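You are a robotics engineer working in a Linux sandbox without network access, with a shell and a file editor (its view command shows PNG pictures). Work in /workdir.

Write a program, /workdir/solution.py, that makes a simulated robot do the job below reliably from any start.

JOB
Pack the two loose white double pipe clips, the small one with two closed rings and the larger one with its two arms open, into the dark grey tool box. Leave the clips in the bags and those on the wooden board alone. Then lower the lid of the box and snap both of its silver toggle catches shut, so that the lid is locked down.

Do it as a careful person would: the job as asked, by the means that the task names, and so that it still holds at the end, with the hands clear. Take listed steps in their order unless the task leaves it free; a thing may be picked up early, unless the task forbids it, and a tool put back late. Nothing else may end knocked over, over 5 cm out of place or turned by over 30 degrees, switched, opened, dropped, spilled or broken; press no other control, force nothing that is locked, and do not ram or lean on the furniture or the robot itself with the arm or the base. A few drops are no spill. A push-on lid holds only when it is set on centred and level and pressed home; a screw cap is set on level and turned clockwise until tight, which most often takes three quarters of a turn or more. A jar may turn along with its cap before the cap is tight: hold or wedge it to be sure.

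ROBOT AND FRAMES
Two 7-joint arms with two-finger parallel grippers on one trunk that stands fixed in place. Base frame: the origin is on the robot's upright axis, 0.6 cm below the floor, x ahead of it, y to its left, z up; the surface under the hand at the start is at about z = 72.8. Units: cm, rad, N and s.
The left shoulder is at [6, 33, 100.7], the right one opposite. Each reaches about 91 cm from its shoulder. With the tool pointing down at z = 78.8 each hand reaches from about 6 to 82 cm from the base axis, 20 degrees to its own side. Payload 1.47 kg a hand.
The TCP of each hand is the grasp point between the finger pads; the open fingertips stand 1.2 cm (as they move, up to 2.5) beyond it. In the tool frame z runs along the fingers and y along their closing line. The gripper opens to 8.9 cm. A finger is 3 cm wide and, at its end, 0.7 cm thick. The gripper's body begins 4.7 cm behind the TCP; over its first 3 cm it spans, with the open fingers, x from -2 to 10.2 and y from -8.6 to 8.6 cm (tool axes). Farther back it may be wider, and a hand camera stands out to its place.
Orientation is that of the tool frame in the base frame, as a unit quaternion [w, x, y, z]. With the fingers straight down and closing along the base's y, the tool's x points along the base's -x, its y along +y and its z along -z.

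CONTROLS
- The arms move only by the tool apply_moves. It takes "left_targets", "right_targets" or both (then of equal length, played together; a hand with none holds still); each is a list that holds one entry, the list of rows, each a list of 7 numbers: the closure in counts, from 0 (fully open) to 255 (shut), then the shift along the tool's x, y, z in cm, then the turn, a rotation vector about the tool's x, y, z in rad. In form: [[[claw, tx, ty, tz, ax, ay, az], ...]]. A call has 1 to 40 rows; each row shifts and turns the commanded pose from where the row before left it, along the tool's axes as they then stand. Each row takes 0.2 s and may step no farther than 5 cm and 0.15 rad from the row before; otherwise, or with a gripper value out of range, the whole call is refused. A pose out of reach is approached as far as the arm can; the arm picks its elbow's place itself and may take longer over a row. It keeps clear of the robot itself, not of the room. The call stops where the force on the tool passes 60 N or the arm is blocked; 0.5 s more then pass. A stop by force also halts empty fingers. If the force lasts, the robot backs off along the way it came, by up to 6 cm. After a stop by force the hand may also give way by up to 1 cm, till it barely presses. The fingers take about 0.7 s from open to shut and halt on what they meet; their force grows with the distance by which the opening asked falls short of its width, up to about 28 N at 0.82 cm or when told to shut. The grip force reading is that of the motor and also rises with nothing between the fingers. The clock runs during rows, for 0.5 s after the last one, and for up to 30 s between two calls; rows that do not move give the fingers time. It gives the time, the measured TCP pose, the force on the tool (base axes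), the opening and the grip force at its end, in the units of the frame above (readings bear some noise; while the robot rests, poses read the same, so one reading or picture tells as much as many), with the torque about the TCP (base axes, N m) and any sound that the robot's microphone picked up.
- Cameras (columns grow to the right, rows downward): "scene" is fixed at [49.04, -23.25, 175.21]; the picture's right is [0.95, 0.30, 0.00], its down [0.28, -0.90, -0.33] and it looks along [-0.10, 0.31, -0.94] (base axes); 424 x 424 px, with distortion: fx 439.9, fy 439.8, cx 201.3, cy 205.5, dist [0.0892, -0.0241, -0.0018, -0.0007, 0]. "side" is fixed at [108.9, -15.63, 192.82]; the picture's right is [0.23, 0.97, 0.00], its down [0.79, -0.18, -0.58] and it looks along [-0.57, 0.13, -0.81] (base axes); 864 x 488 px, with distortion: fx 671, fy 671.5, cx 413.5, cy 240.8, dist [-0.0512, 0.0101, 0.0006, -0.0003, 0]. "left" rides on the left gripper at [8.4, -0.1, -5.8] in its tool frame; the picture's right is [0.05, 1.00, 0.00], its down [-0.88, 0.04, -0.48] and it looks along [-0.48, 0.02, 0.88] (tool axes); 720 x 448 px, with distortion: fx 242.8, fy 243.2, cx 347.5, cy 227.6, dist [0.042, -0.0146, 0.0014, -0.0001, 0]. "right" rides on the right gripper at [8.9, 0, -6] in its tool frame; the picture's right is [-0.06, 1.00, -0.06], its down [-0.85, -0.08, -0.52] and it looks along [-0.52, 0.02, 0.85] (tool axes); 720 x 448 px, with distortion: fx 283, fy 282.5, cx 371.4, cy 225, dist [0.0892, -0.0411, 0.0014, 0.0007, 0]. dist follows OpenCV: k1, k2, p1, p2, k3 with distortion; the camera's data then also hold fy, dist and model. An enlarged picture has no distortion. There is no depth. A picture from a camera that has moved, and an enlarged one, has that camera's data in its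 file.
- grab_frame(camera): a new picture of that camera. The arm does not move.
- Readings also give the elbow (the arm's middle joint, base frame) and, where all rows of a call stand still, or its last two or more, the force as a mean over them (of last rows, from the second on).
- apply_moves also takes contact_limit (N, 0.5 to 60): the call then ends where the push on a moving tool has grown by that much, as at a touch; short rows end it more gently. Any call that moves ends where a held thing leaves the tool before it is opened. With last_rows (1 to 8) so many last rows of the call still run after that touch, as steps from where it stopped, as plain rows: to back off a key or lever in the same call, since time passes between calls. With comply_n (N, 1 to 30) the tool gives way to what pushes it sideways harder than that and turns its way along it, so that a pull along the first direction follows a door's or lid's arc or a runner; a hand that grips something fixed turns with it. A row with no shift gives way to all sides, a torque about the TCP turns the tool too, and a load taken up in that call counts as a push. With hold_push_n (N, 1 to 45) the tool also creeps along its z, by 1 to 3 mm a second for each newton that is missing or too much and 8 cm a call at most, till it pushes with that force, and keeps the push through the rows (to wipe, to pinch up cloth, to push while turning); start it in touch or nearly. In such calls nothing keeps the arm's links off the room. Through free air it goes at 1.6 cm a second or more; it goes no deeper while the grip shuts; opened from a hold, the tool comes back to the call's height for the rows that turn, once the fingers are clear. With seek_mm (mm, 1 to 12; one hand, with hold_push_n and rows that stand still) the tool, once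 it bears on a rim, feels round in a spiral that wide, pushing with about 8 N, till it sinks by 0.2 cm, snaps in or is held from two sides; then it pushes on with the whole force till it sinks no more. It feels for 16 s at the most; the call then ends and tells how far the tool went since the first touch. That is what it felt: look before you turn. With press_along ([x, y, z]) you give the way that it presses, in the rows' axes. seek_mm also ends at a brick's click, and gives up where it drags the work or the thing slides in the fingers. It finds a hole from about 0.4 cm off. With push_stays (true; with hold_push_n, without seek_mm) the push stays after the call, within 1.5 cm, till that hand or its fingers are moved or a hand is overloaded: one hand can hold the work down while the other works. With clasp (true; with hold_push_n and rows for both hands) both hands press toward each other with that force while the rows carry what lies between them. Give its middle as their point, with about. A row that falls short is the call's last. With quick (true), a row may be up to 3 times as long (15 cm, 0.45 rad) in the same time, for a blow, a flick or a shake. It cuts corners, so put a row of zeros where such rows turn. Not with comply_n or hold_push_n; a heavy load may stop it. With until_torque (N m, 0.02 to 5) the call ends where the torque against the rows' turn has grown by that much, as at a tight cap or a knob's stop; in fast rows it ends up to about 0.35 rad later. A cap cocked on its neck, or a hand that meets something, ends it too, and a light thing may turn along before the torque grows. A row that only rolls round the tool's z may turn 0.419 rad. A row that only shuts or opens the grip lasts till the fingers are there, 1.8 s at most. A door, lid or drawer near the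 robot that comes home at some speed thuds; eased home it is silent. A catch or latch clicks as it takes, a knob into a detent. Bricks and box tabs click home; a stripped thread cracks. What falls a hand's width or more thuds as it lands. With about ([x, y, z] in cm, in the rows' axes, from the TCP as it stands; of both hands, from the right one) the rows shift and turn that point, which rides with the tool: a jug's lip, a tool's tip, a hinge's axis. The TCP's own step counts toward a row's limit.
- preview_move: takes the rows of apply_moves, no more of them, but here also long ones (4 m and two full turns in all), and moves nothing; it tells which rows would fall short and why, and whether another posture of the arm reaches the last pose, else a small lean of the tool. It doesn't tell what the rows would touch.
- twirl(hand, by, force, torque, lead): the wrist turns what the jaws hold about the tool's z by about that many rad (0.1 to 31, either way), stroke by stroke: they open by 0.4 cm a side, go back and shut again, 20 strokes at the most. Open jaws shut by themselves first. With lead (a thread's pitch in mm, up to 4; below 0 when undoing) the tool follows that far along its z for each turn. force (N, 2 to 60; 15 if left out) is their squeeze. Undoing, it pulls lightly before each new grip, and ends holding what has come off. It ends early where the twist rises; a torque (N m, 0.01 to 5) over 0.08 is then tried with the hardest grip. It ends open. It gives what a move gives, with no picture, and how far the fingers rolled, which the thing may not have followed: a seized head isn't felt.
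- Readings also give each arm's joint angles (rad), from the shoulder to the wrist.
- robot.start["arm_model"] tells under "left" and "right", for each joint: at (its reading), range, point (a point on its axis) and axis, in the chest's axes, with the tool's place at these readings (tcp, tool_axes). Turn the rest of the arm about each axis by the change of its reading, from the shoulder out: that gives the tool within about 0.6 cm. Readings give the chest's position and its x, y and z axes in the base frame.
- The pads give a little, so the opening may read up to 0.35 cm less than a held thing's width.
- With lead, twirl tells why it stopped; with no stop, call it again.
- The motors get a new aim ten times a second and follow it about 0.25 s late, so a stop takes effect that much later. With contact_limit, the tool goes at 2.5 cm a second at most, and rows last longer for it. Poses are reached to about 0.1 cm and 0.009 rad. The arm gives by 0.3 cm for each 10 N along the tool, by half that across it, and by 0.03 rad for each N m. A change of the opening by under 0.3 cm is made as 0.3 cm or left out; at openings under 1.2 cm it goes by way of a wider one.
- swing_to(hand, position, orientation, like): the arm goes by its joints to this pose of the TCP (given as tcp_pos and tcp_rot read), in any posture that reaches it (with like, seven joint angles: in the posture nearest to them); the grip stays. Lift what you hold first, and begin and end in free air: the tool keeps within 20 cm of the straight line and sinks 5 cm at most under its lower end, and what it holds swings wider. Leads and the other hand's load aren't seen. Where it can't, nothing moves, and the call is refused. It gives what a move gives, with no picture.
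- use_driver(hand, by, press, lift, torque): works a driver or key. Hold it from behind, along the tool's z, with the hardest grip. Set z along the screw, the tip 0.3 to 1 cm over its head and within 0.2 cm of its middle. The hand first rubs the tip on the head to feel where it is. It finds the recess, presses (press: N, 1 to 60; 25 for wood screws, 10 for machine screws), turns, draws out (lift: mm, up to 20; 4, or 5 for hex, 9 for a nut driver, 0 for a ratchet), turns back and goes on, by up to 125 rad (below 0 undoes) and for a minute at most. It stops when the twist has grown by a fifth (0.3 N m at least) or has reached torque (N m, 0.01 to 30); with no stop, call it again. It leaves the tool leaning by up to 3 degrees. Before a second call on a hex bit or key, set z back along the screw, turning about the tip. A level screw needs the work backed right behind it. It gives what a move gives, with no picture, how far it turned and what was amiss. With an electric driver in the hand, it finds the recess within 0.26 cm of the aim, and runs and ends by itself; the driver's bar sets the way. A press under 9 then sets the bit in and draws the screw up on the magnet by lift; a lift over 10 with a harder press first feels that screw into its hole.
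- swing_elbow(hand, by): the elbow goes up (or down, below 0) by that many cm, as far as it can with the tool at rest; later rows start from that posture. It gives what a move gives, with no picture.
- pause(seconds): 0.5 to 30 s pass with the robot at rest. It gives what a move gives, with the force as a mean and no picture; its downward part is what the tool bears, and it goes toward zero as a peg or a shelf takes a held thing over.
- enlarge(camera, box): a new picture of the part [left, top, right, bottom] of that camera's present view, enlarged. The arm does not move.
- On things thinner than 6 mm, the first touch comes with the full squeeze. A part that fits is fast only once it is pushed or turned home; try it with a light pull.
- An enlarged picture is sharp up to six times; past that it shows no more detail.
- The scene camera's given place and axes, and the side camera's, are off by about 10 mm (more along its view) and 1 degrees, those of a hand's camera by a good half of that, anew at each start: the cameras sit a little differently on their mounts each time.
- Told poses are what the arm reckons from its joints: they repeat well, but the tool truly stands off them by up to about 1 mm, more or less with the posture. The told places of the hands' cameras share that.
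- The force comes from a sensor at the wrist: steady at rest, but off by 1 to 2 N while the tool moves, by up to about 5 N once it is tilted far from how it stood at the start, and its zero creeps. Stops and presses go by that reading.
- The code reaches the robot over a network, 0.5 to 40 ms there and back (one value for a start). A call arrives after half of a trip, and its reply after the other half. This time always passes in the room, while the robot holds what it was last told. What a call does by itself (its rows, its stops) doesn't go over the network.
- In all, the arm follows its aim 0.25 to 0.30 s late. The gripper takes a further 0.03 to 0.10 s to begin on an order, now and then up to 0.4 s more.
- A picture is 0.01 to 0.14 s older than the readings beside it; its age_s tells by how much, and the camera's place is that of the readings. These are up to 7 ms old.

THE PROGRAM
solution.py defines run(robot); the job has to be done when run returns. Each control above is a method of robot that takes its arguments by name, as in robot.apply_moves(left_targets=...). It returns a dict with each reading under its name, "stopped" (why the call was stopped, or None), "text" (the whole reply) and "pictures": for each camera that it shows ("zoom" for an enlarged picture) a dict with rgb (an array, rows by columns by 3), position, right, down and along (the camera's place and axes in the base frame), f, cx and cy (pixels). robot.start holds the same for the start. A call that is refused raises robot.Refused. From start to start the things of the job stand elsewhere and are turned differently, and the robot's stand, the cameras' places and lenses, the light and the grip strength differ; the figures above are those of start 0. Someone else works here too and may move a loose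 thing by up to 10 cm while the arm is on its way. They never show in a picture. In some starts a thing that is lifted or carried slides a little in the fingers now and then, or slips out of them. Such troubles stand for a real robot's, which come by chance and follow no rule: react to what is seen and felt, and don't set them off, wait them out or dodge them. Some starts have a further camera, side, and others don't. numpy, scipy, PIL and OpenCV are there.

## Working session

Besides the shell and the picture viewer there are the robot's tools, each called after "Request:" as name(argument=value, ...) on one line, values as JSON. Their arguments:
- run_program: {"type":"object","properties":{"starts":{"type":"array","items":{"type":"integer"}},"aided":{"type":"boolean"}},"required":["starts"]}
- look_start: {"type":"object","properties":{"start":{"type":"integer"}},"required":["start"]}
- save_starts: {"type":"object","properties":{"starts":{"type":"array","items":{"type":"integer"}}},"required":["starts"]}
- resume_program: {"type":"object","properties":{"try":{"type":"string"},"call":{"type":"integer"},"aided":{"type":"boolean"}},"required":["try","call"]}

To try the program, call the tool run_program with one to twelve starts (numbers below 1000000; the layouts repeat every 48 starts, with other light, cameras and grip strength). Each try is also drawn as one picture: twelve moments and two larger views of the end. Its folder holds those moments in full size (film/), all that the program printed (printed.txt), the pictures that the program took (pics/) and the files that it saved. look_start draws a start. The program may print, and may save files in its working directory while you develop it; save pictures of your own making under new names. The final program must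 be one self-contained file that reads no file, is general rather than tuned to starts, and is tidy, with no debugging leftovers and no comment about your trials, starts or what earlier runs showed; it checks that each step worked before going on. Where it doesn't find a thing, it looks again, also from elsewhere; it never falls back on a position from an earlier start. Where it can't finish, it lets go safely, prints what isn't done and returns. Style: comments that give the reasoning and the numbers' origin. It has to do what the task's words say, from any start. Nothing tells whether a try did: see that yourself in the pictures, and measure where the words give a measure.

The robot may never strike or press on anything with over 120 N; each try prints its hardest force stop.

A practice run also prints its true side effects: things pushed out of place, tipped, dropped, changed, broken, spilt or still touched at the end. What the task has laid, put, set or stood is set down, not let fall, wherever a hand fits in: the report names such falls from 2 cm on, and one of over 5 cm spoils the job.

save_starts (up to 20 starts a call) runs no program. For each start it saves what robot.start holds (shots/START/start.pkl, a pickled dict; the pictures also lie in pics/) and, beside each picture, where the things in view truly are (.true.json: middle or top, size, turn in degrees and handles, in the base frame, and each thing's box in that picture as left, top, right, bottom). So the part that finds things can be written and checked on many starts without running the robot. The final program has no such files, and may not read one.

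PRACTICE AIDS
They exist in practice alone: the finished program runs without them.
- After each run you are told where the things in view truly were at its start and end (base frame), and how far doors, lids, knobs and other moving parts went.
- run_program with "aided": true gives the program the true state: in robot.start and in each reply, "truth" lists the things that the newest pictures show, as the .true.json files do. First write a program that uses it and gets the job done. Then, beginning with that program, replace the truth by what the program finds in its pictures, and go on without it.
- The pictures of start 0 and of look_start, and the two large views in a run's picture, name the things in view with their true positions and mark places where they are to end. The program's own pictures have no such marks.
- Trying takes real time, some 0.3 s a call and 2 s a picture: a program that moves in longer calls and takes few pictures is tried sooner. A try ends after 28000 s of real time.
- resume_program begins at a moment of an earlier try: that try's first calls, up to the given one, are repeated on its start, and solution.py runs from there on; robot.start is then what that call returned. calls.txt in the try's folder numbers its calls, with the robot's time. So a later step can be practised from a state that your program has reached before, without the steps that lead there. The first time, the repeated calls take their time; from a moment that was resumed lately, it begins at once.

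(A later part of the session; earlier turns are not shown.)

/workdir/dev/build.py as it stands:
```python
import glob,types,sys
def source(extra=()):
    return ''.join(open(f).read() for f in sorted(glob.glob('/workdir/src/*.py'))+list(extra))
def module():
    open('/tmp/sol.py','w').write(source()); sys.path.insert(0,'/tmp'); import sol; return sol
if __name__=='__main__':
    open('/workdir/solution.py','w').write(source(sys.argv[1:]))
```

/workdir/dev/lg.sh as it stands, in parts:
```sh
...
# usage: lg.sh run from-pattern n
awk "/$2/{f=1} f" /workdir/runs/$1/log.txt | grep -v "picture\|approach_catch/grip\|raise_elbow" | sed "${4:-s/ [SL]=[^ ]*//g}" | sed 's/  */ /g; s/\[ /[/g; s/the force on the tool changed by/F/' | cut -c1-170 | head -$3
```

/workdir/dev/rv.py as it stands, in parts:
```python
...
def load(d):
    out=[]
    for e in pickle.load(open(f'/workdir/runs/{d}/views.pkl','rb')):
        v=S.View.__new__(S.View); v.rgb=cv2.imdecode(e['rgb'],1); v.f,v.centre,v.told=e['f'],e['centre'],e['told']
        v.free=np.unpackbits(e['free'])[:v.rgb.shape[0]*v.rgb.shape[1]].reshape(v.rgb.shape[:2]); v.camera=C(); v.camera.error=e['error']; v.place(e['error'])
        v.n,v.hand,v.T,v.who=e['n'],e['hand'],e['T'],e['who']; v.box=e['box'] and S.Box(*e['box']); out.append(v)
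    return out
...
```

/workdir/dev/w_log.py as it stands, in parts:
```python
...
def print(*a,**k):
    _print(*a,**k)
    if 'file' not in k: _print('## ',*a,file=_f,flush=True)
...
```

Request:
run_program(starts=[4802,9609,14411,19212,24013,28814,33615,38417,43218,48020,52824,57626], aided=true)

```text
start 4802: the program ran to its end; ended at 195 s after 155 calls; force stops 0; side effects: none; picture: runs/019_start4802/film.png
truly, at the start (base frame, cm): small double pipe clip middle [50.6, -27.2, 73.8], turned 142.0 degrees; tool box top [55.8, 15.4, 73.5], turned -82.0 degrees; large double pipe clip middle [47.8, -37.4, 73.8], turned 68.0 degrees; tool box lid middle [73.1, 17.7, 95.2], turned to 105.0 degrees (shut 0.0, open 105.0); left tool box catch middle [41.1, 24.7, 82.9], turned to 80.0 degrees (shut 0.0, open 80.0); right tool box catch middle [44.0, 2.5, 82.9], turned to 80.0 degrees (shut 0.0, open 80.0)
truly, at the end (base frame, cm): small double pipe clip middle [57.4, 5.8, 74.2], turned 69.0 degrees; tool box top [55.8, 15.4, 73.5], turned -82.0 degrees; large double pipe clip middle [47.8, -37.4, 73.8], turned 68.0 degrees; tool box lid middle [73.1, 17.7, 95.2], turned to 105.0 degrees (shut 0.0, open 105.0); left tool box catch middle [41.1, 24.7, 82.9], turned to 80.0 degrees (shut 0.0, open 80.0); right tool box catch middle [44.0, 2.5, 82.9], turned to 80.0 degrees (shut 0.0, open 80.0)
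truly, parts that move: tool box lid turns from 0 (shut) to 105 (open) degrees: 105 at the start, 105 to 105 on the way, 105 at the end; left tool box catch turns from 0 (shut) to 80 (open) degrees: 80 at the start, 80 to 80 on the way, 80 at the end; right tool box catch turns from 0 (shut) to 80 (open) degrees: 80 at the start, 80 to 80 on the way, 80 at the end; small loose clip right lid turns from 0 (shut) to 150 (open) degrees: -0 at the start, -0 to -0 on the way, -0 at the end; large loose clip right lid turns from 0 (shut) to 150 (open) degrees: 70 at the start, 70 to 70 on the way, 70 at the end; small loose clip left lid turns from 0 (shut) to 150 (open) degrees: -0 at the start, -0 to -0 on the way, -0 at the end; large clip jaw turns from -5 (shut) to 20 (open) degrees: -5 at the start, -5 to -5 on the way, -5 at the end; large clip jaw turns from -5 (shut) to 20 (open) degrees: -5 at the start, -5 to -5 on the way, -5 at the end
Setback: the box was moved.
Setback: the box was moved.
Setback: the box was moved.
Setback: the box was moved.
Not done: lower the lid; snap the first catch shut; snap the second catch shut; take the hands away.

start 9609: the program ran to its end; ended at 230 s after 140 calls; force stops 0; side effects: none; picture: runs/019_start9609/film.png
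truly, at the start (base frame, cm): small double pipe clip middle [50.0, -42.0, 73.0], turned 78.0 degrees; tool box top [58.5, 0.4, 72.7], turned -96.0 degrees; large double pipe clip middle [44.8, -30.6, 73.1], turned 25.0 degrees; tool box lid middle [74.1, -1.2, 92.5], turned to 105.0 degrees (shut 0.0, open 105.0); left tool box catch middle [47.6, 11.5, 81.6], turned to 80.0 degrees (shut 0.0, open 80.0); right tool box catch middle [45.5, -8.2, 81.6], turned to 80.0 degrees (shut 0.0, open 80.0)
truly, at the end (base frame, cm): small double pipe clip middle [57.2, -7.4, 73.4], turned -96.0 degrees; tool box top [58.4, 0.4, 72.7], turned -96.0 degrees; large double pipe clip middle [58.8, 2.5, 73.5], turned 114.0 degrees; tool box lid middle [58.0, 0.4, 87.9], turned to -0.0 degrees (shut 0.0, open 105.0); left tool box catch middle [49.6, 11.3, 84.1], turned to 0.0 degrees (shut 0.0, open 80.0); right tool box catch middle [47.4, -8.4, 84.1], turned to 0.0 degrees (shut 0.0, open 80.0)
truly, parts that move: tool box lid turns from 0 (shut) to 105 (open) degrees: 105 at the start, -0 to 105 on the way, -0 at the end; left tool box catch turns from 0 (shut) to 80 (open) degrees: 80 at the start, 0 to 80 on the way, 0 at the end; right tool box catch turns from 0 (shut) to 80 (open) degrees: 80 at the start, 0 to 80 on the way, 0 at the end; small loose clip left lid turns from 0 (shut) to 150 (open) degrees: -0 at the start, -0 to -0 on the way, -0 at the end; small loose clip right lid turns from 0 (shut) to 150 (open) degrees: -0 at the start, -0 to -0 on the way, -0 at the end; small clip jaw turns from -5 (shut) to 20 (open) degrees: -5 at the start, -5 to -5 on the way, -5 at the end; small clip jaw turns from -5 (shut) to 20 (open) degrees: -5 at the start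, -5 to -5 on the way, -5 at the end; large clip jaw turns from -5 (shut) to 20 (open) degrees: -5 at the start, -5 to -5 on the way, -5 at the end
Both clips are in the box, the lid is down and both catches have clicked shut.

start 14411: the program ran to its end; ended at 225 s after 137 calls; force stops 0; side effects: none; picture: runs/019_start14411/film.png
truly, at the start (base frame, cm): small double pipe clip middle [55.9, -24.8, 81.2], turned -174.0 degrees; tool box top [55.4, 15.0, 80.9], turned -87.0 degrees; large double pipe clip middle [46.5, -26.6, 81.3], turned 89.0 degrees; tool box lid middle [73.9, 16.1, 103.9], turned to 105.0 degrees (shut 0.0, open 105.0); left tool box catch middle [40.6, 26.0, 90.9], turned to 80.0 degrees (shut 0.0, open 80.0); right tool box catch middle [41.9, 2.4, 90.9], turned to 80.0 degrees (shut 0.0, open 80.0)
truly, at the end (base frame, cm): small double pipe clip middle [56.1, 5.1, 81.6], turned -116.0 degrees; tool box top [55.7, 15.1, 80.9], turned -87.0 degrees; large double pipe clip middle [53.2, 14.9, 81.7], turned -27.0 degrees; tool box lid middle [55.2, 15.1, 98.2], turned to -0.0 degrees (shut 0.0, open 105.0); left tool box catch middle [43.3, 26.3, 93.9], turned to 0.0 degrees (shut 0.0, open 80.0); right tool box catch middle [44.6, 2.7, 93.9], turned to 0.0 degrees (shut 0.0, open 80.0)
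truly, parts that move: tool box lid turns from 0 (shut) to 105 (open) degrees: 105 at the start, -0 to 105 on the way, -0 at the end; left tool box catch turns from 0 (shut) to 80 (open) degrees: 80 at the start, 0 to 80 on the way, 0 at the end; right tool box catch turns from 0 (shut) to 80 (open) degrees: 80 at the start, 0 to 80 on the way, 0 at the end; large loose clip left lid turns from 0 (shut) to 150 (open) degrees: 97 at the start, 97 to 97 on the way, 97 at the end; small loose clip right lid turns from 0 (shut) to 150 (open) degrees: -0 at the start, -0 to -0 on the way, -0 at the end; large clip jaw turns from -5 (shut) to 20 (open) degrees: -5 at the start, -5 to -5 on the way, -5 at the end; large clip jaw turns from -5 (shut) to 20 (open) degrees: -5 at the start, -5 to -5 on the way, -5 at the end; small loose clip left lid turns from 0 (shut) to 150 (open) degrees: -0 at the start, -0 to -0 on the way, -0 at the end
Both clips are in the box, the lid is down and both catches have clicked shut.

start 19212: the program ran to its end; ended at 315 s after 189 calls; force stops 0; side effects: none; picture: runs/019_start19212/film.png
truly, at the start (base frame, cm): small double pipe clip middle [43.1, -30.7, 81.8], turned -103.0 degrees; tool box top [58.2, 12.1, 81.5], turned -93.0 degrees; large double pipe clip middle [42.3, -19.0, 81.9], turned 143.0 degrees; tool box lid middle [77.5, 11.2, 104.7], turned to 105.0 degrees (shut 0.0, open 105.0); left tool box catch middle [43.8, 25.4, 90.9], turned to 80.0 degrees (shut 0.0, open 80.0); right tool box catch middle [42.7, 0.0, 90.9], turned to 80.0 degrees (shut 0.0, open 80.0)
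truly, at the end (base frame, cm): small double pipe clip middle [55.5, 1.0, 82.3], turned 118.0 degrees; tool box top [58.3, 12.2, 81.5], turned -92.0 degrees; large double pipe clip middle [56.0, 11.8, 82.3], turned -32.0 degrees; tool box lid middle [57.8, 12.2, 97.8], turned to -0.0 degrees (shut 0.0, open 105.0); left tool box catch middle [46.1, 25.4, 93.8], turned to 0.0 degrees (shut 0.0, open 80.0); right tool box catch middle [45.2, 0.0, 93.8], turned to 0.0 degrees (shut 0.0, open 80.0)
truly, parts that move: tool box lid turns from 0 (shut) to 105 (open) degrees: 105 at the start, -0 to 105 on the way, -0 at the end; left tool box catch turns from 0 (shut) to 80 (open) degrees: 80 at the start, 0 to 80 on the way, 0 at the end; right tool box catch turns from 0 (shut) to 80 (open) degrees: 80 at the start, 0 to 80 on the way, 0 at the end; small clip jaw turns from -5 (shut) to 20 (open) degrees: -5 at the start, -5 to -5 on the way, -5 at the end; small loose clip right lid turns from 0 (shut) to 150 (open) degrees: -0 at the start, -0 to -0 on the way, -0 at the end; small clip jaw turns from -5 (shut) to 20 (open) degrees: -5 at the start, -5 to -5 on the way, -5 at the end; small loose clip left lid turns from 0 (shut) to 150 (open) degrees: -0 at the start, -0 to -0 on the way, -0 at the end; large loose clip left lid turns from 0 (shut) to 150 (open) degrees: 97 at the start, 97 to 97 on the way, 97 at the end
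Setback: the right hand did not get to its aim (it fell short).
Both clips are in the box, the lid is down and both catches have clicked shut.

start 24013: the program ran to its end; ended at 230 s after 146 calls; force stops 0; side effects: none; picture: runs/019_start24013/film.png
truly, at the start (base frame, cm): small double pipe clip middle [58.1, -23.1, 78.4], turned 88.0 degrees; tool box top [57.8, 6.4, 78.1], turned -93.0 degrees; large double pipe clip middle [55.2, -30.9, 78.5], turned -164.0 degrees; tool box lid middle [74.7, 5.5, 99.1], turned to 105.0 degrees (shut 0.0, open 105.0); left tool box catch middle [45.4, 17.8, 87.3], turned to 80.0 degrees (shut 0.0, open 80.0); right tool box catch middle [44.4, -3.7, 87.3], turned to 80.0 degrees (shut 0.0, open 80.0)
truly, at the end (base frame, cm): small double pipe clip middle [55.2, -4.7, 78.8], turned -122.0 degrees; tool box top [57.9, 6.6, 78.1], turned -92.0 degrees; large double pipe clip middle [58.1, 6.8, 78.9], turned 88.0 degrees; tool box lid middle [57.4, 6.6, 93.9], turned to -0.0 degrees (shut 0.0, open 105.0); left tool box catch middle [47.5, 17.8, 90.0], turned to 0.0 degrees (shut 0.0, open 80.0); right tool box catch middle [46.6, -3.7, 90.0], turned to 0.0 degrees (shut 0.0, open 80.0)
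truly, parts that move: tool box lid turns from 0 (shut) to 105 (open) degrees: 105 at the start, -0 to 105 on the way, -0 at the end; left tool box catch turns from 0 (shut) to 80 (open) degrees: 80 at the start, 0 to 80 on the way, 0 at the end; right tool box catch turns from 0 (shut) to 80 (open) degrees: 80 at the start, 0 to 80 on the way, 0 at the end; small clip jaw turns from -5 (shut) to 20 (open) degrees: -5 at the start, -5 to -5 on the way, -5 at the end; small loose clip right lid turns from 0 (shut) to 150 (open) degrees: -0 at the start, -0 to -0 on the way, -0 at the end; large loose clip right lid turns from 0 (shut) to 150 (open) degrees: 70 at the start, 70 to 70 on the way, 70 at the end; large clip jaw turns from -5 (shut) to 20 (open) degrees: -5 at the start, -5 to -4.1 on the way, -4.1 at the end; large clip jaw turns from -5 (shut) to 20 (open) degrees: -5 at the start, -5 to -5 on the way, -5 at the end
Both clips are in the box, the lid is down and both catches have clicked shut.

start 28814: the program ran to its end; ended at 236 s after 134 calls; force stops 0; side effects: none; picture: runs/019_start28814/film.png
truly, at the start (base frame, cm): small double pipe clip middle [64.0, -29.4, 74.0], turned -82.0 degrees; tool box top [60.1, 8.1, 73.7], turned -78.0 degrees; large double pipe clip middle [63.0, -17.9, 74.0], turned 104.0 degrees; tool box lid middle [76.4, 11.7, 94.8], turned to 105.0 degrees (shut 0.0, open 105.0); left tool box catch middle [45.3, 15.7, 83.2], turned to 80.0 degrees (shut 0.0, open 80.0); right tool box catch middle [49.9, -4.9, 83.2], turned to 80.0 degrees (shut 0.0, open 80.0)
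truly, at the end (base frame, cm): small double pipe clip middle [62.2, -0.4, 74.4], turned 72.0 degrees; tool box top [59.9, 8.3, 73.7], turned -78.0 degrees; large double pipe clip middle [59.6, 10.8, 74.4], turned 102.0 degrees; tool box lid middle [59.4, 8.2, 90.0], turned to -0.0 degrees (shut 0.0, open 105.0); left tool box catch middle [47.2, 16.3, 85.9], turned to 0.0 degrees (shut 0.0, open 80.0); right tool box catch middle [51.8, -4.4, 85.9], turned to 0.0 degrees (shut 0.0, open 80.0)
truly, parts that move: tool box lid turns from 0 (shut) to 105 (open) degrees: 105 at the start, -0 to 105 on the way, -0 at the end; left tool box catch turns from 0 (shut) to 80 (open) degrees: 80 at the start, 0 to 80 on the way, 0 at the end; right tool box catch turns from 0 (shut) to 80 (open) degrees: 80 at the start, -0 to 80 on the way, 0 at the end; small loose clip right lid turns from 0 (shut) to 150 (open) degrees: -0 at the start, -0 to -0 on the way, -0 at the end; small loose clip left lid turns from 0 (shut) to 150 (open) degrees: -0 at the start, -0 to -0 on the way, -0 at the end; large loose clip left lid turns from 0 (shut) to 150 (open) degrees: 97 at the start, 97 to 97 on the way, 97 at the end; large clip jaw turns from -5 (shut) to 20 (open) degrees: -5 at the start, -5 to -4.4 on the way, -4.4 at the end; large clip jaw turns from -5 (shut) to 20 (open) degrees: -5 at the start, -5 to -5 on the way, -5 at the end
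Both clips are in the box, the lid is down and both catches have clicked shut.

start 33615: the program ran to its end; ended at 255 s after 146 calls; force stops 0; side effects: none; picture: runs/019_start33615/film.png
truly, at the start (base frame, cm): small double pipe clip middle [59.9, -31.5, 73.8], turned -147.0 degrees; tool box top [51.0, -1.3, 73.5], turned -91.0 degrees; large double pipe clip middle [45.5, -33.3, 73.9], turned -101.0 degrees; tool box lid middle [67.1, -1.6, 94.0], turned to 105.0 degrees (shut 0.0, open 105.0); left tool box catch middle [38.8, 9.0, 82.7], turned to 80.0 degrees (shut 0.0, open 80.0); right tool box catch middle [38.4, -11.3, 82.7], turned to 80.0 degrees (shut 0.0, open 80.0)
truly, at the end (base frame, cm): small double pipe clip middle [52.2, -7.6, 74.2], turned 89.0 degrees; tool box top [51.9, -1.4, 73.5], turned -91.0 degrees; large double pipe clip middle [52.2, 3.0, 74.3], turned 118.0 degrees; tool box lid middle [51.5, -1.4, 89.3], turned to -0.0 degrees (shut 0.0, open 105.0); left tool box catch middle [41.9, 9.0, 85.4], turned to 0.0 degrees (shut 0.0, open 80.0); right tool box catch middle [41.5, -11.3, 85.4], turned to 0.0 degrees (shut 0.0, open 80.0)
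truly, parts that move: tool box lid turns from 0 (shut) to 105 (open) degrees: 105 at the start, -0 to 105 on the way, -0 at the end; left tool box catch turns from 0 (shut) to 80 (open) degrees: 80 at the start, 0 to 80 on the way, 0 at the end; right tool box catch turns from 0 (shut) to 80 (open) degrees: 80 at the start, 0 to 80 on the way, 0 at the end; small loose clip right lid turns from 0 (shut) to 150 (open) degrees: -0 at the start, -0 to -0 on the way, -0 at the end; large loose clip left lid turns from 0 (shut) to 150 (open) degrees: 97 at the start, 97 to 97 on the way, 97 at the end; large clip jaw turns from -5 (shut) to 20 (open) degrees: -5 at the start, -5 to -5 on the way, -5 at the end; large loose clip right lid turns from 0 (shut) to 150 (open) degrees: 70 at the start, 70 to 70 on the way, 70 at the end; large clip jaw turns from -5 (shut) to 20 (open) degrees: -5 at the start, -5 to -5 on the way, -5 at the end
Both clips are in the box, the lid is down and both catches have clicked shut.

start 38417: the program ran to its end; ended at 245 s after 152 calls; force stops 0; side effects: none; picture: runs/019_start38417/film.png
truly, at the start (base frame, cm): small double pipe clip middle [64.8, -41.3, 74.1], turned -77.0 degrees; tool box top [62.1, 3.0, 73.8], turned -94.0 degrees; large double pipe clip middle [57.9, -26.3, 74.1], turned -102.0 degrees; tool box lid middle [79.0, 1.8, 94.9], turned to 105.0 degrees (shut 0.0, open 105.0); left tool box catch middle [49.8, 14.8, 82.9], turned to 80.0 degrees (shut 0.0, open 80.0); right tool box catch middle [48.3, -6.9, 82.9], turned to 80.0 degrees (shut 0.0, open 80.0)
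truly, at the end (base frame, cm): small double pipe clip middle [62.2, -3.8, 74.5], turned -122.0 degrees; tool box top [62.6, 2.8, 73.8], turned -92.0 degrees; large double pipe clip middle [62.7, 7.6, 74.5], turned -93.0 degrees; tool box lid middle [62.1, 2.8, 89.5], turned to -0.0 degrees (shut 0.0, open 105.0); left tool box catch middle [52.1, 14.2, 85.6], turned to 0.0 degrees (shut 0.0, open 80.0); right tool box catch middle [51.2, -7.6, 85.6], turned to 0.0 degrees (shut 0.0, open 80.0)
truly, parts that move: tool box lid turns from 0 (shut) to 105 (open) degrees: 105 at the start, -0 to 105 on the way, -0 at the end; left tool box catch turns from 0 (shut) to 80 (open) degrees: 80 at the start, 0 to 80 on the way, 0 at the end; right tool box catch turns from 0 (shut) to 80 (open) degrees: 80 at the start, 0 to 80 on the way, 0 at the end; small clip jaw turns from -5 (shut) to 20 (open) degrees: -5 at the start, -5 to -5 on the way, -5 at the end; small loose clip left lid turns from 0 (shut) to 150 (open) degrees: -0 at the start, -0 to -0 on the way, -0 at the end; small clip jaw turns from -5 (shut) to 20 (open) degrees: -5 at the start, -5 to -5 on the way, -5 at the end; small loose clip right lid turns from 0 (shut) to 150 (open) degrees: -0 at the start, -0 to -0 on the way, -0 at the end; large loose clip right lid turns from 0 (shut) to 150 (open) degrees: 70 at the start, 70 to 70 on the way, 70 at the end
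Both clips are in the box, the lid is down and both catches have clicked shut.

start 43218: the program ran to its end; ended at 225 s after 139 calls; force stops 0; side effects: none; picture: runs/019_start43218/film.png
truly, at the start (base frame, cm): small double pipe clip middle [45.7, -28.8, 70.6], turned 59.0 degrees; tool box top [60.3, 0.7, 70.3], turned -81.0 degrees; large double pipe clip middle [57.4, -25.6, 70.7], turned 122.0 degrees; tool box lid middle [75.2, 3.1, 89.1], turned to 105.0 degrees (shut 0.0, open 105.0); left tool box catch middle [47.2, 8.4, 78.4], turned to 80.0 degrees (shut 0.0, open 80.0); right tool box catch middle [50.4, -10.7, 78.4], turned to 80.0 degrees (shut 0.0, open 80.0)
truly, at the end (base frame, cm): small double pipe clip middle [61.8, -6.8, 71.0], turned 99.0 degrees; tool box top [60.4, 0.6, 70.3], turned -81.0 degrees; large double pipe clip middle [59.7, 4.6, 71.0], turned 130.0 degrees; tool box lid middle [60.0, 0.5, 84.3], turned to -0.0 degrees (shut 0.0, open 105.0); left tool box catch middle [49.2, 8.7, 80.8], turned to 0.0 degrees (shut 0.0, open 80.0); right tool box catch middle [52.3, -10.5, 80.8], turned to 0.0 degrees (shut 0.0, open 80.0)
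truly, parts that move: tool box lid turns from 0 (shut) to 105 (open) degrees: 105 at the start, -0 to 105 on the way, -0 at the end; left tool box catch turns from 0 (shut) to 80 (open) degrees: 80 at the start, 0 to 80 on the way, 0 at the end; right tool box catch turns from 0 (shut) to 80 (open) degrees: 80 at the start, 0 to 80 on the way, 0 at the end; small clip jaw turns from -5 (shut) to 20 (open) degrees: -5 at the start, -5 to -5 on the way, -5 at the end; small loose clip left lid turns from 0 (shut) to 150 (open) degrees: -0 at the start, -0 to -0 on the way, -0 at the end; small loose clip right lid turns from 0 (shut) to 150 (open) degrees: -0 at the start, -0 to -0 on the way, -0 at the end; small clip jaw turns from -5 (shut) to 20 (open) degrees: -5 at the start, -5 to -5 on the way, -5 at the end; large loose clip right lid turns from 0 (shut) to 150 (open) degrees: 70 at the start, 70 to 70 on the way, 70 at the end
Both clips are in the box, the lid is down and both catches have clicked shut.

start 48020: the program ran to its end; ended at 262 s after 168 calls; force stops 0; side effects: none; picture: runs/019_start48020/film.png
truly, at the start (base frame, cm): small double pipe clip middle [59.4, -24.7, 72.8], turned -124.0 degrees; tool box top [52.8, 13.2, 72.5], turned -84.0 degrees; large double pipe clip middle [46.2, -29.5, 72.9], turned 154.0 degrees; tool box lid middle [68.5, 14.7, 92.3], turned to 105.0 degrees (shut 0.0, open 105.0); left tool box catch middle [39.7, 22.1, 81.2], turned to 80.0 degrees (shut 0.0, open 80.0); right tool box catch middle [41.7, 1.9, 81.2], turned to 80.0 degrees (shut 0.0, open 80.0)
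truly, at the end (base frame, cm): small double pipe clip middle [54.7, 4.8, 73.2], turned 98.0 degrees; tool box top [53.1, 12.9, 72.5], turned -82.0 degrees; large double pipe clip middle [52.8, 15.4, 73.3], turned -112.0 degrees; tool box lid middle [52.7, 12.9, 87.4], turned to -0.0 degrees (shut 0.0, open 105.0); left tool box catch middle [41.7, 21.6, 83.7], turned to 0.0 degrees (shut 0.0, open 80.0); right tool box catch middle [44.4, 1.6, 83.7], turned to 0.0 degrees (shut 0.0, open 80.0)
truly, parts that move: tool box lid turns from 0 (shut) to 105 (open) degrees: 105 at the start, -0 to 105 on the way, -0 at the end; left tool box catch turns from 0 (shut) to 80 (open) degrees: 80 at the start, 0 to 80 on the way, 0 at the end; right tool box catch turns from 0 (shut) to 80 (open) degrees: 80 at the start, 0 to 80 on the way, 0 at the end; small clip jaw turns from -5 (shut) to 20 (open) degrees: -5 at the start, -5 to -5 on the way, -5 at the end; small loose clip right lid turns from 0 (shut) to 150 (open) degrees: -0 at the start, -0 to -0 on the way, -0 at the end; large clip jaw turns from -5 (shut) to 20 (open) degrees: -5 at the start, -5 to -4.5 on the way, -4.5 at the end; large loose clip left lid turns from 0 (shut) to 150 (open) degrees: 97 at the start, 97 to 97 on the way, 97 at the end; small loose clip left lid turns from 0 (shut) to 150 (open) degrees: -0 at the start, -0 to -0 on the way, -0 at the end
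Setback: the right hand did not get to its aim (it fell short).
Both clips are in the box, the lid is down and both catches have clicked shut.

start 52824: the program ran to its end; ended at 241 s after 152 calls; force stops 0; side effects: none; picture: runs/019_start52824/film.png
truly, at the start (base frame, cm): small double pipe clip middle [47.1, -33.7, 71.6], turned 29.0 degrees; tool box top [54.5, 12.1, 71.3], turned -92.0 degrees; large double pipe clip middle [51.7, -23.8, 71.6], turned -134.0 degrees; tool box lid middle [71.1, 11.5, 91.7], turned to 105.0 degrees (shut 0.0, open 105.0); left tool box catch middle [42.2, 23.4, 80.0], turned to 80.0 degrees (shut 0.0, open 80.0); right tool box catch middle [41.3, 1.9, 80.0], turned to 80.0 degrees (shut 0.0, open 80.0)
truly, at the end (base frame, cm): small double pipe clip middle [55.1, 2.8, 72.0], turned 58.0 degrees; tool box top [55.1, 12.0, 71.3], turned -92.0 degrees; large double pipe clip middle [55.1, 14.4, 72.0], turned -92.0 degrees; tool box lid middle [54.6, 12.0, 86.3], turned to -0.0 degrees (shut 0.0, open 105.0); left tool box catch middle [44.7, 23.1, 82.6], turned to 0.0 degrees (shut 0.0, open 80.0); right tool box catch middle [43.9, 1.7, 82.6], turned to 0.0 degrees (shut 0.0, open 80.0)
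truly, parts that move: tool box lid turns from 0 (shut) to 105 (open) degrees: 105 at the start, -0 to 105 on the way, -0 at the end; left tool box catch turns from 0 (shut) to 80 (open) degrees: 80 at the start, 0 to 80 on the way, 0 at the end; right tool box catch turns from 0 (shut) to 80 (open) degrees: 80 at the start, 0 to 80 on the way, 0 at the end; small loose clip left lid turns from 0 (shut) to 150 (open) degrees: -0 at the start, -0 to -0 on the way, -0 at the end; small loose clip right lid turns from 0 (shut) to 150 (open) degrees: -0 at the start, -0 to -0 on the way, -0 at the end; large loose clip right lid turns from 0 (shut) to 150 (open) degrees: 70 at the start, 70 to 70 on the way, 70 at the end; large clip jaw turns from -5 (shut) to 20 (open) degrees: -5 at the start, -5 to -5 on the way, -5 at the end; large clip jaw turns from -5 (shut) to 20 (open) degrees: -5 at the start, -5 to -5 on the way, -5 at the end
Both clips are in the box, the lid is down and both catches have clicked shut.

start 57626: the program ran to its end; ended at 235 s after 141 calls; force stops 0; side effects: none; picture: runs/019_start57626/film.png
truly, at the start (base frame, cm): small double pipe clip middle [48.7, -33.9, 72.2], turned 103.0 degrees; tool box top [50.9, -1.4, 72.0], turned -78.0 degrees; large double pipe clip middle [56.7, -26.4, 72.2], turned -7.0 degrees; tool box lid middle [67.7, 2.3, 93.5], turned to 105.0 degrees (shut 0.0, open 105.0); left tool box catch middle [35.6, 6.5, 81.5], turned to 80.0 degrees (shut 0.0, open 80.0); right tool box catch middle [40.3, -14.9, 81.5], turned to 80.0 degrees (shut 0.0, open 80.0)
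truly, at the end (base frame, cm): small double pipe clip middle [52.9, -10.2, 72.6], turned 72.0 degrees; tool box top [50.5, -1.1, 72.0], turned -78.0 degrees; large double pipe clip middle [46.4, -2.2, 72.6], turned 71.0 degrees; tool box lid middle [50.1, -1.2, 88.3], turned to -0.0 degrees (shut 0.0, open 105.0); left tool box catch middle [37.5, 7.3, 84.2], turned to 0.0 degrees (shut 0.0, open 80.0); right tool box catch middle [42.2, -14.2, 84.2], turned to 0.0 degrees (shut 0.0, open 80.0)
truly, parts that move: tool box lid turns from 0 (shut) to 105 (open) degrees: 105 at the start, -0 to 105 on the way, -0 at the end; left tool box catch turns from 0 (shut) to 80 (open) degrees: 80 at the start, 0 to 80 on the way, 0 at the end; right tool box catch turns from 0 (shut) to 80 (open) degrees: 80 at the start, -0 to 80 on the way, 0 at the end; small loose clip left lid turns from 0 (shut) to 150 (open) degrees: -0 at the start, -0 to -0 on the way, -0 at the end; small clip jaw turns from -5 (shut) to 20 (open) degrees: -5 at the start, -5 to -5 on the way, -5 at the end; small loose clip right lid turns from 0 (shut) to 150 (open) degrees: -0 at the start, -0 to -0 on the way, -0 at the end; large loose clip left lid turns from 0 (shut) to 150 (open) degrees: 97 at the start, 97 to 97.4 on the way, 97.4 at the end; large push-fit coupler collet slides from 0 (shut) to 1 (open) mm: -0 at the start, -0 to -0 on the way, -0 at the end
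Both clips are in the box, the lid is down and both catches have clicked shut.
```

```bash
cd /workdir; grep -v "picture\|grip" runs/019_start4802/log.txt | sed 's/  */ /g; s/\[ /[/g; s/ F \[[^]]*\]//' | cut -c1-150 | head -75; cat dev/rv.py dev/e_view.py
```

```text
{'S': ((50.6, -27.2, 73.8), 142.0, 0), 'B': ((55.8, 15.4), -82.0, 0), 'L': ((47.8, -37.4, 73.8), 68.0, 0), 'lid': 105.0, 'cl': 80.0, 'cr': 80.0}
4 t6 survey/aim L 28 [39.96 34.8 118.99] op 8.88 
7 t11 survey/aim R 21 [44.34 -6.44 118.28] op 8.88 
10 t14 survey/aim R 10 [39.65 -34.98 118.99] op 8.88 
13 t16 survey/aim L 6 [46.38 14.46 119.06] op 8.88 
 > calibrate 72.76313923922302 (2.4s)
 > find_open_box [55.81 15.36 7.56 39.59 12.43 104.54] z72.76 sup 0.79 (4.3s)
16 t27 look_down/park/aim L 9 [35.1 40.63 118.43] op 8.88 
17 t28 look_down/park/raise_elbow L 0 [35.07 40.59 118.43] op 8.88 
19 t31 find_clip/look_down/aim R 9 [44. -29.19 92.48] op 8.88 
 > match_clips small flat [50.36 -27.49 72.76] yaw 145 len 6.0 like 0.86 con 0.84 (0.6s)
22 t36 pack/pick/approach_clip R 18 [51.84 -28.57 91.54] op 8.88 
 > approach_clip w 2.60 cost 0.00 z [0. 0. -1.] x [-0.82 0.57 0. ] (0.3s)
23 t37 pack/pick R 2 [51.88 -28.6 84.21] op 8.88 
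 > match_clips small flat [50.48 -27.3 72.76] yaw 140 len 6.0 like 0.84 con 0.82 (0.2s)
26 t39 pack/pick/feel R 2 [51.86 -28.47 81.58] op 4.44 
27 t44 pack/pick/feel R 28 [51.82 -28.6 75.39] op 4.44 STOP:the force on the tool changed by 
 > feel 0.28 (0.0s)
28 t44 pack/pick R 1 [51.87 -28.47 75.75] op 4.44 
 > calibrate 73.01269817327916 (3.0s)
 > learn_table [55.72 15.39 7.65 39.64 12.48 104.58] z73.04 sup 0.00 (3.1s)
30 t51 pack/pick R 7 [51.82 -28.59 91.6 ] op 2.8 S=50.4,-27.3,89.6,146.0,0
32 t54 pack/carry_to_box R 11 [56.24 4.33 92.63] op 2.8 S=57.3,5.9,90.7,68.0,0
 > refit_box [55.79 15.3 7.74 39.63 12.48 104.87] z73.04 sup 0.82 (0.1s)
35 t55 pack/lay_down/feel R 4 [56.32 4.24 82.77] op 2.8 S=57.4,5.8,80.8,68.0,0
36 t61 pack/lay_down/feel R 37 [56.27 4.29 76.14] op 2.8 STOP:the force on the tool changed by S=57.4,5.9,74.2,68.0,0
 > feel -0.04 (0.0s)
37 t62 pack/lay_down R 1 [56.3 4.2 76.25] op 2.8 S=57.4,5.7,74.3,68.0,0
39 t65 pack/lay_down R 7 [56.19 4.24 92.51] op 3.96 
 > match_clips small flat [56.92 5.97 73.46] yaw 70 len 6.3 like 0.89 con 0.66 (0.5s)
43 t72 find_clip/look_down/aim R 12 [40.96 -37.68 92.68] op 8.88 
 > match_clips large flat [47.75 -37.3 73.04] yaw 70 len 6.5 like 0.61 con 0.79 (1.2s)
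46 t76 look_down/park/aim R 11 [33.67 -40.26 120.49] op 8.88 
47 t77 look_down/park/raise_elbow R 0 [33.72 -40.25 120.45] op 8.88 
49 t81 find_clip/look_down/aim L 12 [46.41 9.6 93.04] op 8.88 
 > match_clips large flipped [43.85 0.9 73.46] yaw -80 len 5.9 like 0.49 con 0.78 (1.3s)
52 t85 look_down/park/aim L 13 [35.14 40.77 118.89] op 8.88 
54 t88 wide_views/look_down/aim R 10 [45.46 -29.8 110.77] op 8.88 
57 t91 look_down/park/aim R 10 [33.61 -40.21 120.45] op 8.88 
59 t94 wide_views/look_down/aim L 11 [46.7 4.01 110.6 ] op 8.88 
62 t96 find_clip/look_down/aim L 6 [39.73 8.33 92.77] op 8.88 
 > match_clips large upright [47.64 2.62 73.04] yaw 95 len 7.4 like 0.71 con 0.67 (1.8s)
65 t102 look_down/park/aim L 13 [35.24 40.7 118.86] op 8.88 
67 t105 find_clip/look_down/aim R 12 [60.53 -33.01 92.81] op 8.88 
 > match_clips large upright [76.34 -34.87 73.04] yaw -85 len 5.9 like 0.70 con 0.84 (1.8s)
70 t110 look_down/park/aim R 12 [33.58 -40.42 120.4 ] op 8.88 
72 t113 wide_views/look_down/aim L 9 [49.4 17.9 110.65] op 8.88 
75 t117 look_down/park/aim L 10 [35.21 40.67 118.81] op 8.88 
77 t120 find_clip/look_down/aim R 14 [39.17 -6.1 92.83] op 8.88 
 > match_clips large upright [48.63 4.95 73.04] yaw -80 len 6.5 like 0.74 con 0.65 (1.7s)
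80 t124 lower_lid/inspect_box/aim L 3 [39.28 32.87 118.74] op 8.88 
82 t126 lower_lid/inspect_box/aim R 7 [40.71 -9.06 116.88] op 8.88 
 > refit_box [55.72 15.49 7.81 39.63 12.49 104.4 ] z73.04 sup 0.85 (0.1s)
86 t129 approach_lid/park/aim R 9 [33.62 -40.28 120.4 ] op 8.88 
88 t133 lower_lid/approach_lid L 19 [69.27 42.92 100.55] op 8.88 
 > refit_box [55.75 15.58 7.79 39.63 12.51 106.1 ] z73.04 sup 0.62 (0.1s)
92 t138 box_has_stayed/inspect_box/aim L 19 [39.45 32.77 118.88] op 8.88 
94 t140 box_has_stayed/inspect_box/aim R 9 [40.64 -8.81 116.86] op 8.88 
 > refit_box [55.71 15.52 7.84 39.63 12.51 104.36] z73.04 sup 0.87 (0.1s)
## Setback: the box was moved.
98 t141 lower_lid/inspect_box/aim L 1 [39.45 32.79 118.75] op 8.88 
100 t142 lower_lid/inspect_box/aim R 1 [40.65 -8.9 116.88] op 8.88 
 > refit_box [55.72 15.45 7.84 39.62 12.52 104.38] z73.04 sup 0.85 (0.1s)
104 t145 approach_lid/park/aim R 9 [33.64 -40.4 120.43] op 8.88 
105 t146 approach_lid/park/raise_elbow R 0 [33.67 -40.31 120.41] op 8.88 
107 t151 lower_lid/approach_lid L 19 [69.2 42.82 100.65] op 8.88 
 > refit_box [55.76 15.59 7.95 39.62 12.53 106.17] z73.04 sup 0.65 (0.1s)
111 t156 box_has_stayed/inspect_box/aim L 19 [39.52 32.8 118.83] op 8.88 
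113 t158 box_has_stayed/inspect_box/aim R 9 [40.56 -8.88 116.87] op 8.88 
 > refit_box [55.72 15.46 7.8 39.61 12.53 104.37] z73.04 sup 0.86 (0.1s)
## Setback: the box was moved.
117 t159 lower_lid/inspect_box/aim L 1 [39.43 32.78 118.71] op 8.88 
119 t160 lower_lid/inspect_box/aim R 1 [40.67 -9. 117. ] op 8.88 
 > refit_box [55.71 15.41 7.87 39.6 12.53 104.37] z73.04 sup 0.86 (0.1s)
123 t163 approach_lid/park/aim R 10 [33.65 -40.23 120.36] op 8.88 
"""Views saved by the wrapper."""
import sys,pickle,glob,cv2,numpy as np; sys.path.insert(0,'/workdir/dev')
import build; S=build.module(); from ov import truebox; from mont import mont
np.set_printoptions(precision=2,suppress=True,linewidth=200)
class C: pass
def load(d):
    out=[]
    for e in pickle.load(open(f'/workdir/runs/{d}/views.pkl','rb')):
        v=S.View.__new__(S.View); v.rgb=cv2.imdecode(e['rgb'],1); v.f,v.centre,v.told=e['f'],e['centre'],e['told']
        v.free=np.unpackbits(e['free'])[:v.rgb.shape[0]*v.rgb.shape[1]].reshape(v.rgb.shape[:2]); v.camera=C(); v.camera.error=e['error']; v.place(e['error'])
        v.n,v.hand,v.T,v.who=e['n'],e['hand'],e['T'],e['who']; v.box=e['box'] and S.Box(*e['box']); out.append(v)
    return out
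def true_box(v,s):
    tb=truebox(s); (x,y),yaw,_=v.T['B']
    return S.Box([x,y,tb[3] if abs((np.degrees(tb[3])-90-yaw+180)%360-180)<.8 else np.radians(yaw+90),tb[4],tb[5],np.radians(v.T['lid'])],tb[2])
def draw(v,b,crop=True,gamma=.7,k=2):
    im=cv2.resize((255*(v.rgb[...,::-1]/255)**gamma).astype('u1'),None,fx=k,fy=k,interpolation=cv2.INTER_CUBIC)
    n=S.edge_marks(b,v,.6)[0]; P=(v.project(b.edges())+.5)*k-.5
    for p in P[n]: cv2.line(im,tuple((p[0]*.7+p[1]*.3).round().astype(int).tolist()),tuple((p[0]*.3+p[1]*.7).round().astype(int).tolist()),(0,255,0),1)
    lo=np.maximum(P.reshape(-1,2).min(0)-40,0).astype(int); hi=(P.reshape(-1,2).max(0)+40).astype(int)
    return im[lo[1]:hi[1],lo[0]:hi[0]] if crop else im
import sys; sys.path.insert(0,'/workdir/dev')
from rv import *
for d in sys.argv[1:]:
    s=int(d.split('start')[1]); V=load(d); err={v.hand:v.camera.error for v in V}
    for h in ('left','right'):
        o=[]
        for v in V:
            if v.hand!=h or v.rgb.shape[1]==v.rgb.shape[0] or v.who[0] not in('survey','inspect_box'): continue
            v.place(err[h]); t=true_box(v,s); f,sup=S.fit_box(t,[v],(2,2,.1,.01,.01,.01)); e=f.foot-t.foot
            o.append(f'{v.n}:{e[0]:+.1f},{e[1]:+.1f}({sup*10:.0f})')
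        print(d,h[0],err[h]*[1,1,1,57,57,57],*o[:8])
```

```bash
cd /workdir && for s in 19212 48020; do echo == $s; grep -B5 -A3 "^## *Setback" runs/019_start$s/log.txt | sed 's/  */ /g; s/\[ /[/g; s/ [SL]=[^ ]*//g' | cut -c1-330; done; grep -h PREVIEW runs/019*/log.txt | cut -c1-300
```

```text
== 19212
178 t296 snap/ease_off R 1 [40.21 25.32 96.8 ] F [0. 0. -0.5] op 0.0 
179 t297 snap/ease_off L 3 [53.77 25.41 102.5 ] F [-0.8 -0.3 -0.5] op 0.0 B=58.3,12.2,-92.0,0
180 t298 snap/ease_off L 2 [54.01 25.34 106.15] F [-0.5 -0.3 -0.5] op 0.0 
182 t302 clear_hands/park/aim L 14 [36.9 40.52 127.06] F [-1.7 -1.6 -0.7] op 0.0 
184 t309 clear_hands/park/aim R 32 [33.67 -39.22 128.53] F [-0.1 0.6 -0.5] op 0.0 
## Setback: the right hand did not get to its aim (it fell short).
185 t310 regroup/grip L 1 [36.88 40.51 127.09] F [-1.8 -1.2 -0.3] op 8.88 
187 t312 regroup/park/aim R 1 [35.01 -39.18 129.16] F [0. 0.5 -0.8] op 0.0 
188 t313 regroup/park/raise_elbow R 0 [35. -39.16 129.16] F [-0.2 0.5 -0.9] op 0.0 
== 48020
157 t246 snap/ease_off R 2 [35.61 21.74 86.32] F [0.2 0. 0.3] op 0.0 
158 t248 snap/ease_off L 3 [56.16 23.6 91.83] F [0.3 0.4 -0.5] op 0.0 B=53.1,12.9,-82.0,0
159 t248 snap/ease_off L 2 [56.67 23.41 95.21] F [0.3 0.4 0.1] op 0.0 
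161 t251 clear_hands/park/aim L 10 [35.46 41.23 117.03] F [-0.1 -1.7 0.1] op 0.0 
163 t256 clear_hands/park/aim R 21 [32.28 -39.46 119.89] F [0.1 0.3 0.1] op 0.0 
## Setback: the right hand did not get to its aim (it fell short).
164 t257 regroup/grip L 1 [35.48 41.18 116.98] F [-0.6 -1.4 -0.4] op 8.87 
166 t259 regroup/park/aim R 1 [33.64 -39.5 119.99] F [-0.1 0.3 0.2] op 0.0 
167 t260 regroup/park/raise_elbow R 0 [33.66 -39.44 120.04] F [0. 0.4 0.3] op 0.0 
130 approach_catch/route/accepts PREVIEW right right hand would fall short: row 17 (row 17: the arm would meet the other arm; short by 3.7 cm and 0.0 rad; another posture of the arm reaches the last pose)
131 approach_catch/route/accepts PREVIEW right right hand would fall short: row 17 (row 17: the arm would meet the other arm; short by 3.7 cm and 0.0 rad; another posture of the arm reaches the last pose)
132 approach_catch/route/accepts PREVIEW right right hand would fall short: row 11, 12, 13, 14 (row 11: the arm would meet the other arm; short by 3.7 cm and 0.0 rad; another posture of the arm reaches the last pose)
133 approach_catch/route/accepts PREVIEW right right hand would fall short: row 13, 14, 15 (row 13: the arm would meet the other arm; short by 1.5 cm and 0.105 rad; another posture of the arm reaches the last pose)
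134 approach_catch/route/accepts PREVIEW right right hand would fall short: row 13, 14, 15 (row 13: the arm would meet the other arm; short by 1.4 cm and 0.07 rad; another posture of the arm reaches the last pose)
135 approach_catch/route/accepts PREVIEW right right hand would fall short: row 17, 18, 19 (row 17: the arm would meet the other arm; short by 3.6 cm and 0.0 rad; another posture of the arm reaches the last pose)
126 approach_catch/route/accepts PREVIEW right right hand would fall short: row 12, 13, 14, 15, 16 (row 12: the arm would meet the other arm; short by 4.9 cm and 0.0 rad; another posture of the arm reaches the last pose)
127 approach_catch/route/accepts PREVIEW right right hand would fall short: row 20, 21, 22, 23, 24 (row 20: the arm would meet the other arm; short by 4.7 cm and 0.0 rad; another posture of the arm reaches the last pose)
128 approach_catch/route/accepts PREVIEW right right hand would fall short: row 16, 17, 18, 19, 20 (row 16: the arm would meet the other arm; short by 4.9 cm and 0.0 rad; another posture of the arm reaches the last pose)
129 approach_catch/route/accepts PREVIEW right right hand would fall short: row 13, 14, 15, 16 (row 13: the arm would meet the other arm; short by 1.6 cm and 0.122 rad; another posture of the arm reaches the last pose)
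130 approach_catch/route/accepts PREVIEW right right hand would fall short: row 13, 14, 15, 16 (row 13: the arm would meet the other arm; short by 1.6 cm and 0.087 rad; another posture of the arm reaches the last pose)
131 approach_catch/route/accepts PREVIEW right right hand would fall short: row 17, 18, 19, 20, 21 (row 17: the arm would meet the other arm; short by 4.9 cm and 0.0 rad; another posture of the arm reaches the last pose)
95 approach_catch/route/accepts PREVIEW left left hand would fall short: row 18 (row 18: the arm would meet the other arm; short by 2.8 cm and 0.0 rad; another posture of the arm reaches the last pose)
96 approach_catch/route/accepts PREVIEW left left hand would fall short: row 14 (row 14: the arm would meet the other arm; short by 2.8 cm and 0.0 rad; another posture of the arm reaches the last pose)
97 approach_catch/route/accepts PREVIEW left left hand would fall short: row 17 (row 17: the arm would meet the other arm; short by 2.8 cm and 0.0 rad; another posture of the arm reaches the last pose)
```

```bash
cd /workdir && cat dev/mont.py; grep -h "match_clips" runs/01[3-9]*/log.txt | awk '{k=$3; for(i=1;i<=NF;i++) if($i=="like") printf "%s:%s ", substr(k,1,1), $(i+1)}' | fold -w 200; python3 - <<'E'
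import sys; sys.path.insert(0,'dev')
from rv import *
V=load('019_start4802')
ims=[]
for v in V:
    if 'find_clip' in v.who and 'wide_views' not in v.who:
        print(v.n,v.rgb.shape); ims.append(cv2.resize(v.rgb[...,::-1],(440,440)))
cv2.imwrite('/tmp/a.png',np.vstack([np.hstack(ims[:3]),np.hstack(ims[3:6])]))
E
```

```text
import sys,cv2,numpy as np
def mont(files,cols,out,scale=1.0,labels=None):
    ims=[cv2.imread(f) if isinstance(f,str) else f for f in files]
    ims=[cv2.resize(i,None,fx=scale,fy=scale,interpolation=cv2.INTER_AREA if scale<1 else cv2.INTER_CUBIC) for i in ims]
    h=max(i.shape[0] for i in ims);w=max(i.shape[1] for i in ims)
    rows=(len(ims)+cols-1)//cols
    M=np.zeros((rows*h,cols*w,3),np.uint8)
    for k,i in enumerate(ims):
        if i.ndim==2: i=cv2.cvtColor(i,cv2.COLOR_GRAY2BGR)
        i=np.ascontiguousarray(i)
        if labels: cv2.putText(i,str(labels[k]),(4,16),0,0.55,(0,255,255),1,cv2.LINE_AA)
        M[k//cols*h:k//cols*h+i.shape[0],k%cols*w:k%cols*w+i.shape[1]]=i
    cv2.imwrite(out,M)
if __name__=='__main__':
    mont(sys.argv[4:],int(sys.argv[2]),sys.argv[1],float(sys.argv[3]),[f.split('/')[-3]+'/'+f.split('/')[-1][:-4] for f in sys.argv[4:]])
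s:0.88 s:0.87 s:0.91 l:0.84 l:0.69 l:0.87 s:0.91 s:0.89 s:0.90 l:0.94 l:0.91 l:0.92 s:0.82 s:0.75 s:0.88 l:0.94 l:0.94 l:0.86 s:0.92 s:0.84 s:0.86 l:0.95 l:0.91 l:0.90 s:0.91 s:0.89 s:0.90 l:0.82 l:0.
84 l:0.92 s:0.89 s:0.90 s:0.86 l:0.92 l:0.82 l:0.89 s:0.86 s:0.77 s:0.92 l:0.94 l:0.90 l:0.93 s:0.80 s:0.76 s:0.90 l:0.95 l:0.93 l:0.89 s:0.92 s:0.85 s:0.87 l:0.96 l:0.90 l:0.91 s:0.91 s:0.89 s:0.88 l
:0.91 l:0.82 l:0.90 s:0.87 s:0.83 s:0.88 l:0.95 l:0.80 l:0.91 s:0.81 s:0.74 s:0.89 l:0.95 l:0.93 l:0.87 s:0.90 s:0.89 s:0.88 l:0.95 l:0.88 l:0.91 s:0.87 s:0.87 s:0.90 l:0.85 l:0.70 l:0.88 s:0.88 s:0.8
7 s:0.87 l:0.94 l:0.90 l:0.91 s:0.92 s:0.90 s:0.88 l:0.93 l:0.91 l:0.92 s:0.86 s:0.84 s:0.86 l:0.96 l:0.85 l:0.91 s:0.92 s:0.88 s:0.89 l:0.92 l:0.89 l:0.89 s:0.88 s:0.82 s:0.85 l:0.67 l:0.39 l:0.67 l:
0.55 l:0.71 l:0.84 l:0.81 l:0.90 s:0.85 s:0.79 s:0.86 l:0.94 l:0.86 l:0.90 s:0.84 s:0.83 s:0.87 l:0.94 l:0.78 l:0.90 s:0.89 s:0.86 s:0.90 l:0.95 l:0.87 l:0.92 s:0.89 s:0.84 s:0.88 l:0.94 l:0.82 l:0.91
 s:0.85 s:0.87 s:0.87 l:0.91 l:0.86 l:0.90 s:0.86 s:0.84 s:0.89 l:0.61 l:0.49 l:0.71 l:0.70 l:0.74 s:0.90 s:0.83 s:0.90 l:0.88 l:0.91 l:0.93 s:0.88 s:0.88 s:0.83 l:0.95 l:0.82 l:0.90 s:0.89 s:0.88 s:0
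.86 l:0.91 l:0.81 l:0.90 s:0.84 s:0.84 s:0.87 l:0.86 l:0.79 l:0.91 20 (450, 720, 3)
44 (450, 720, 3)
50 (450, 720, 3)
63 (450, 720, 3)
68 (450, 720, 3)
78 (450, 720, 3)
```

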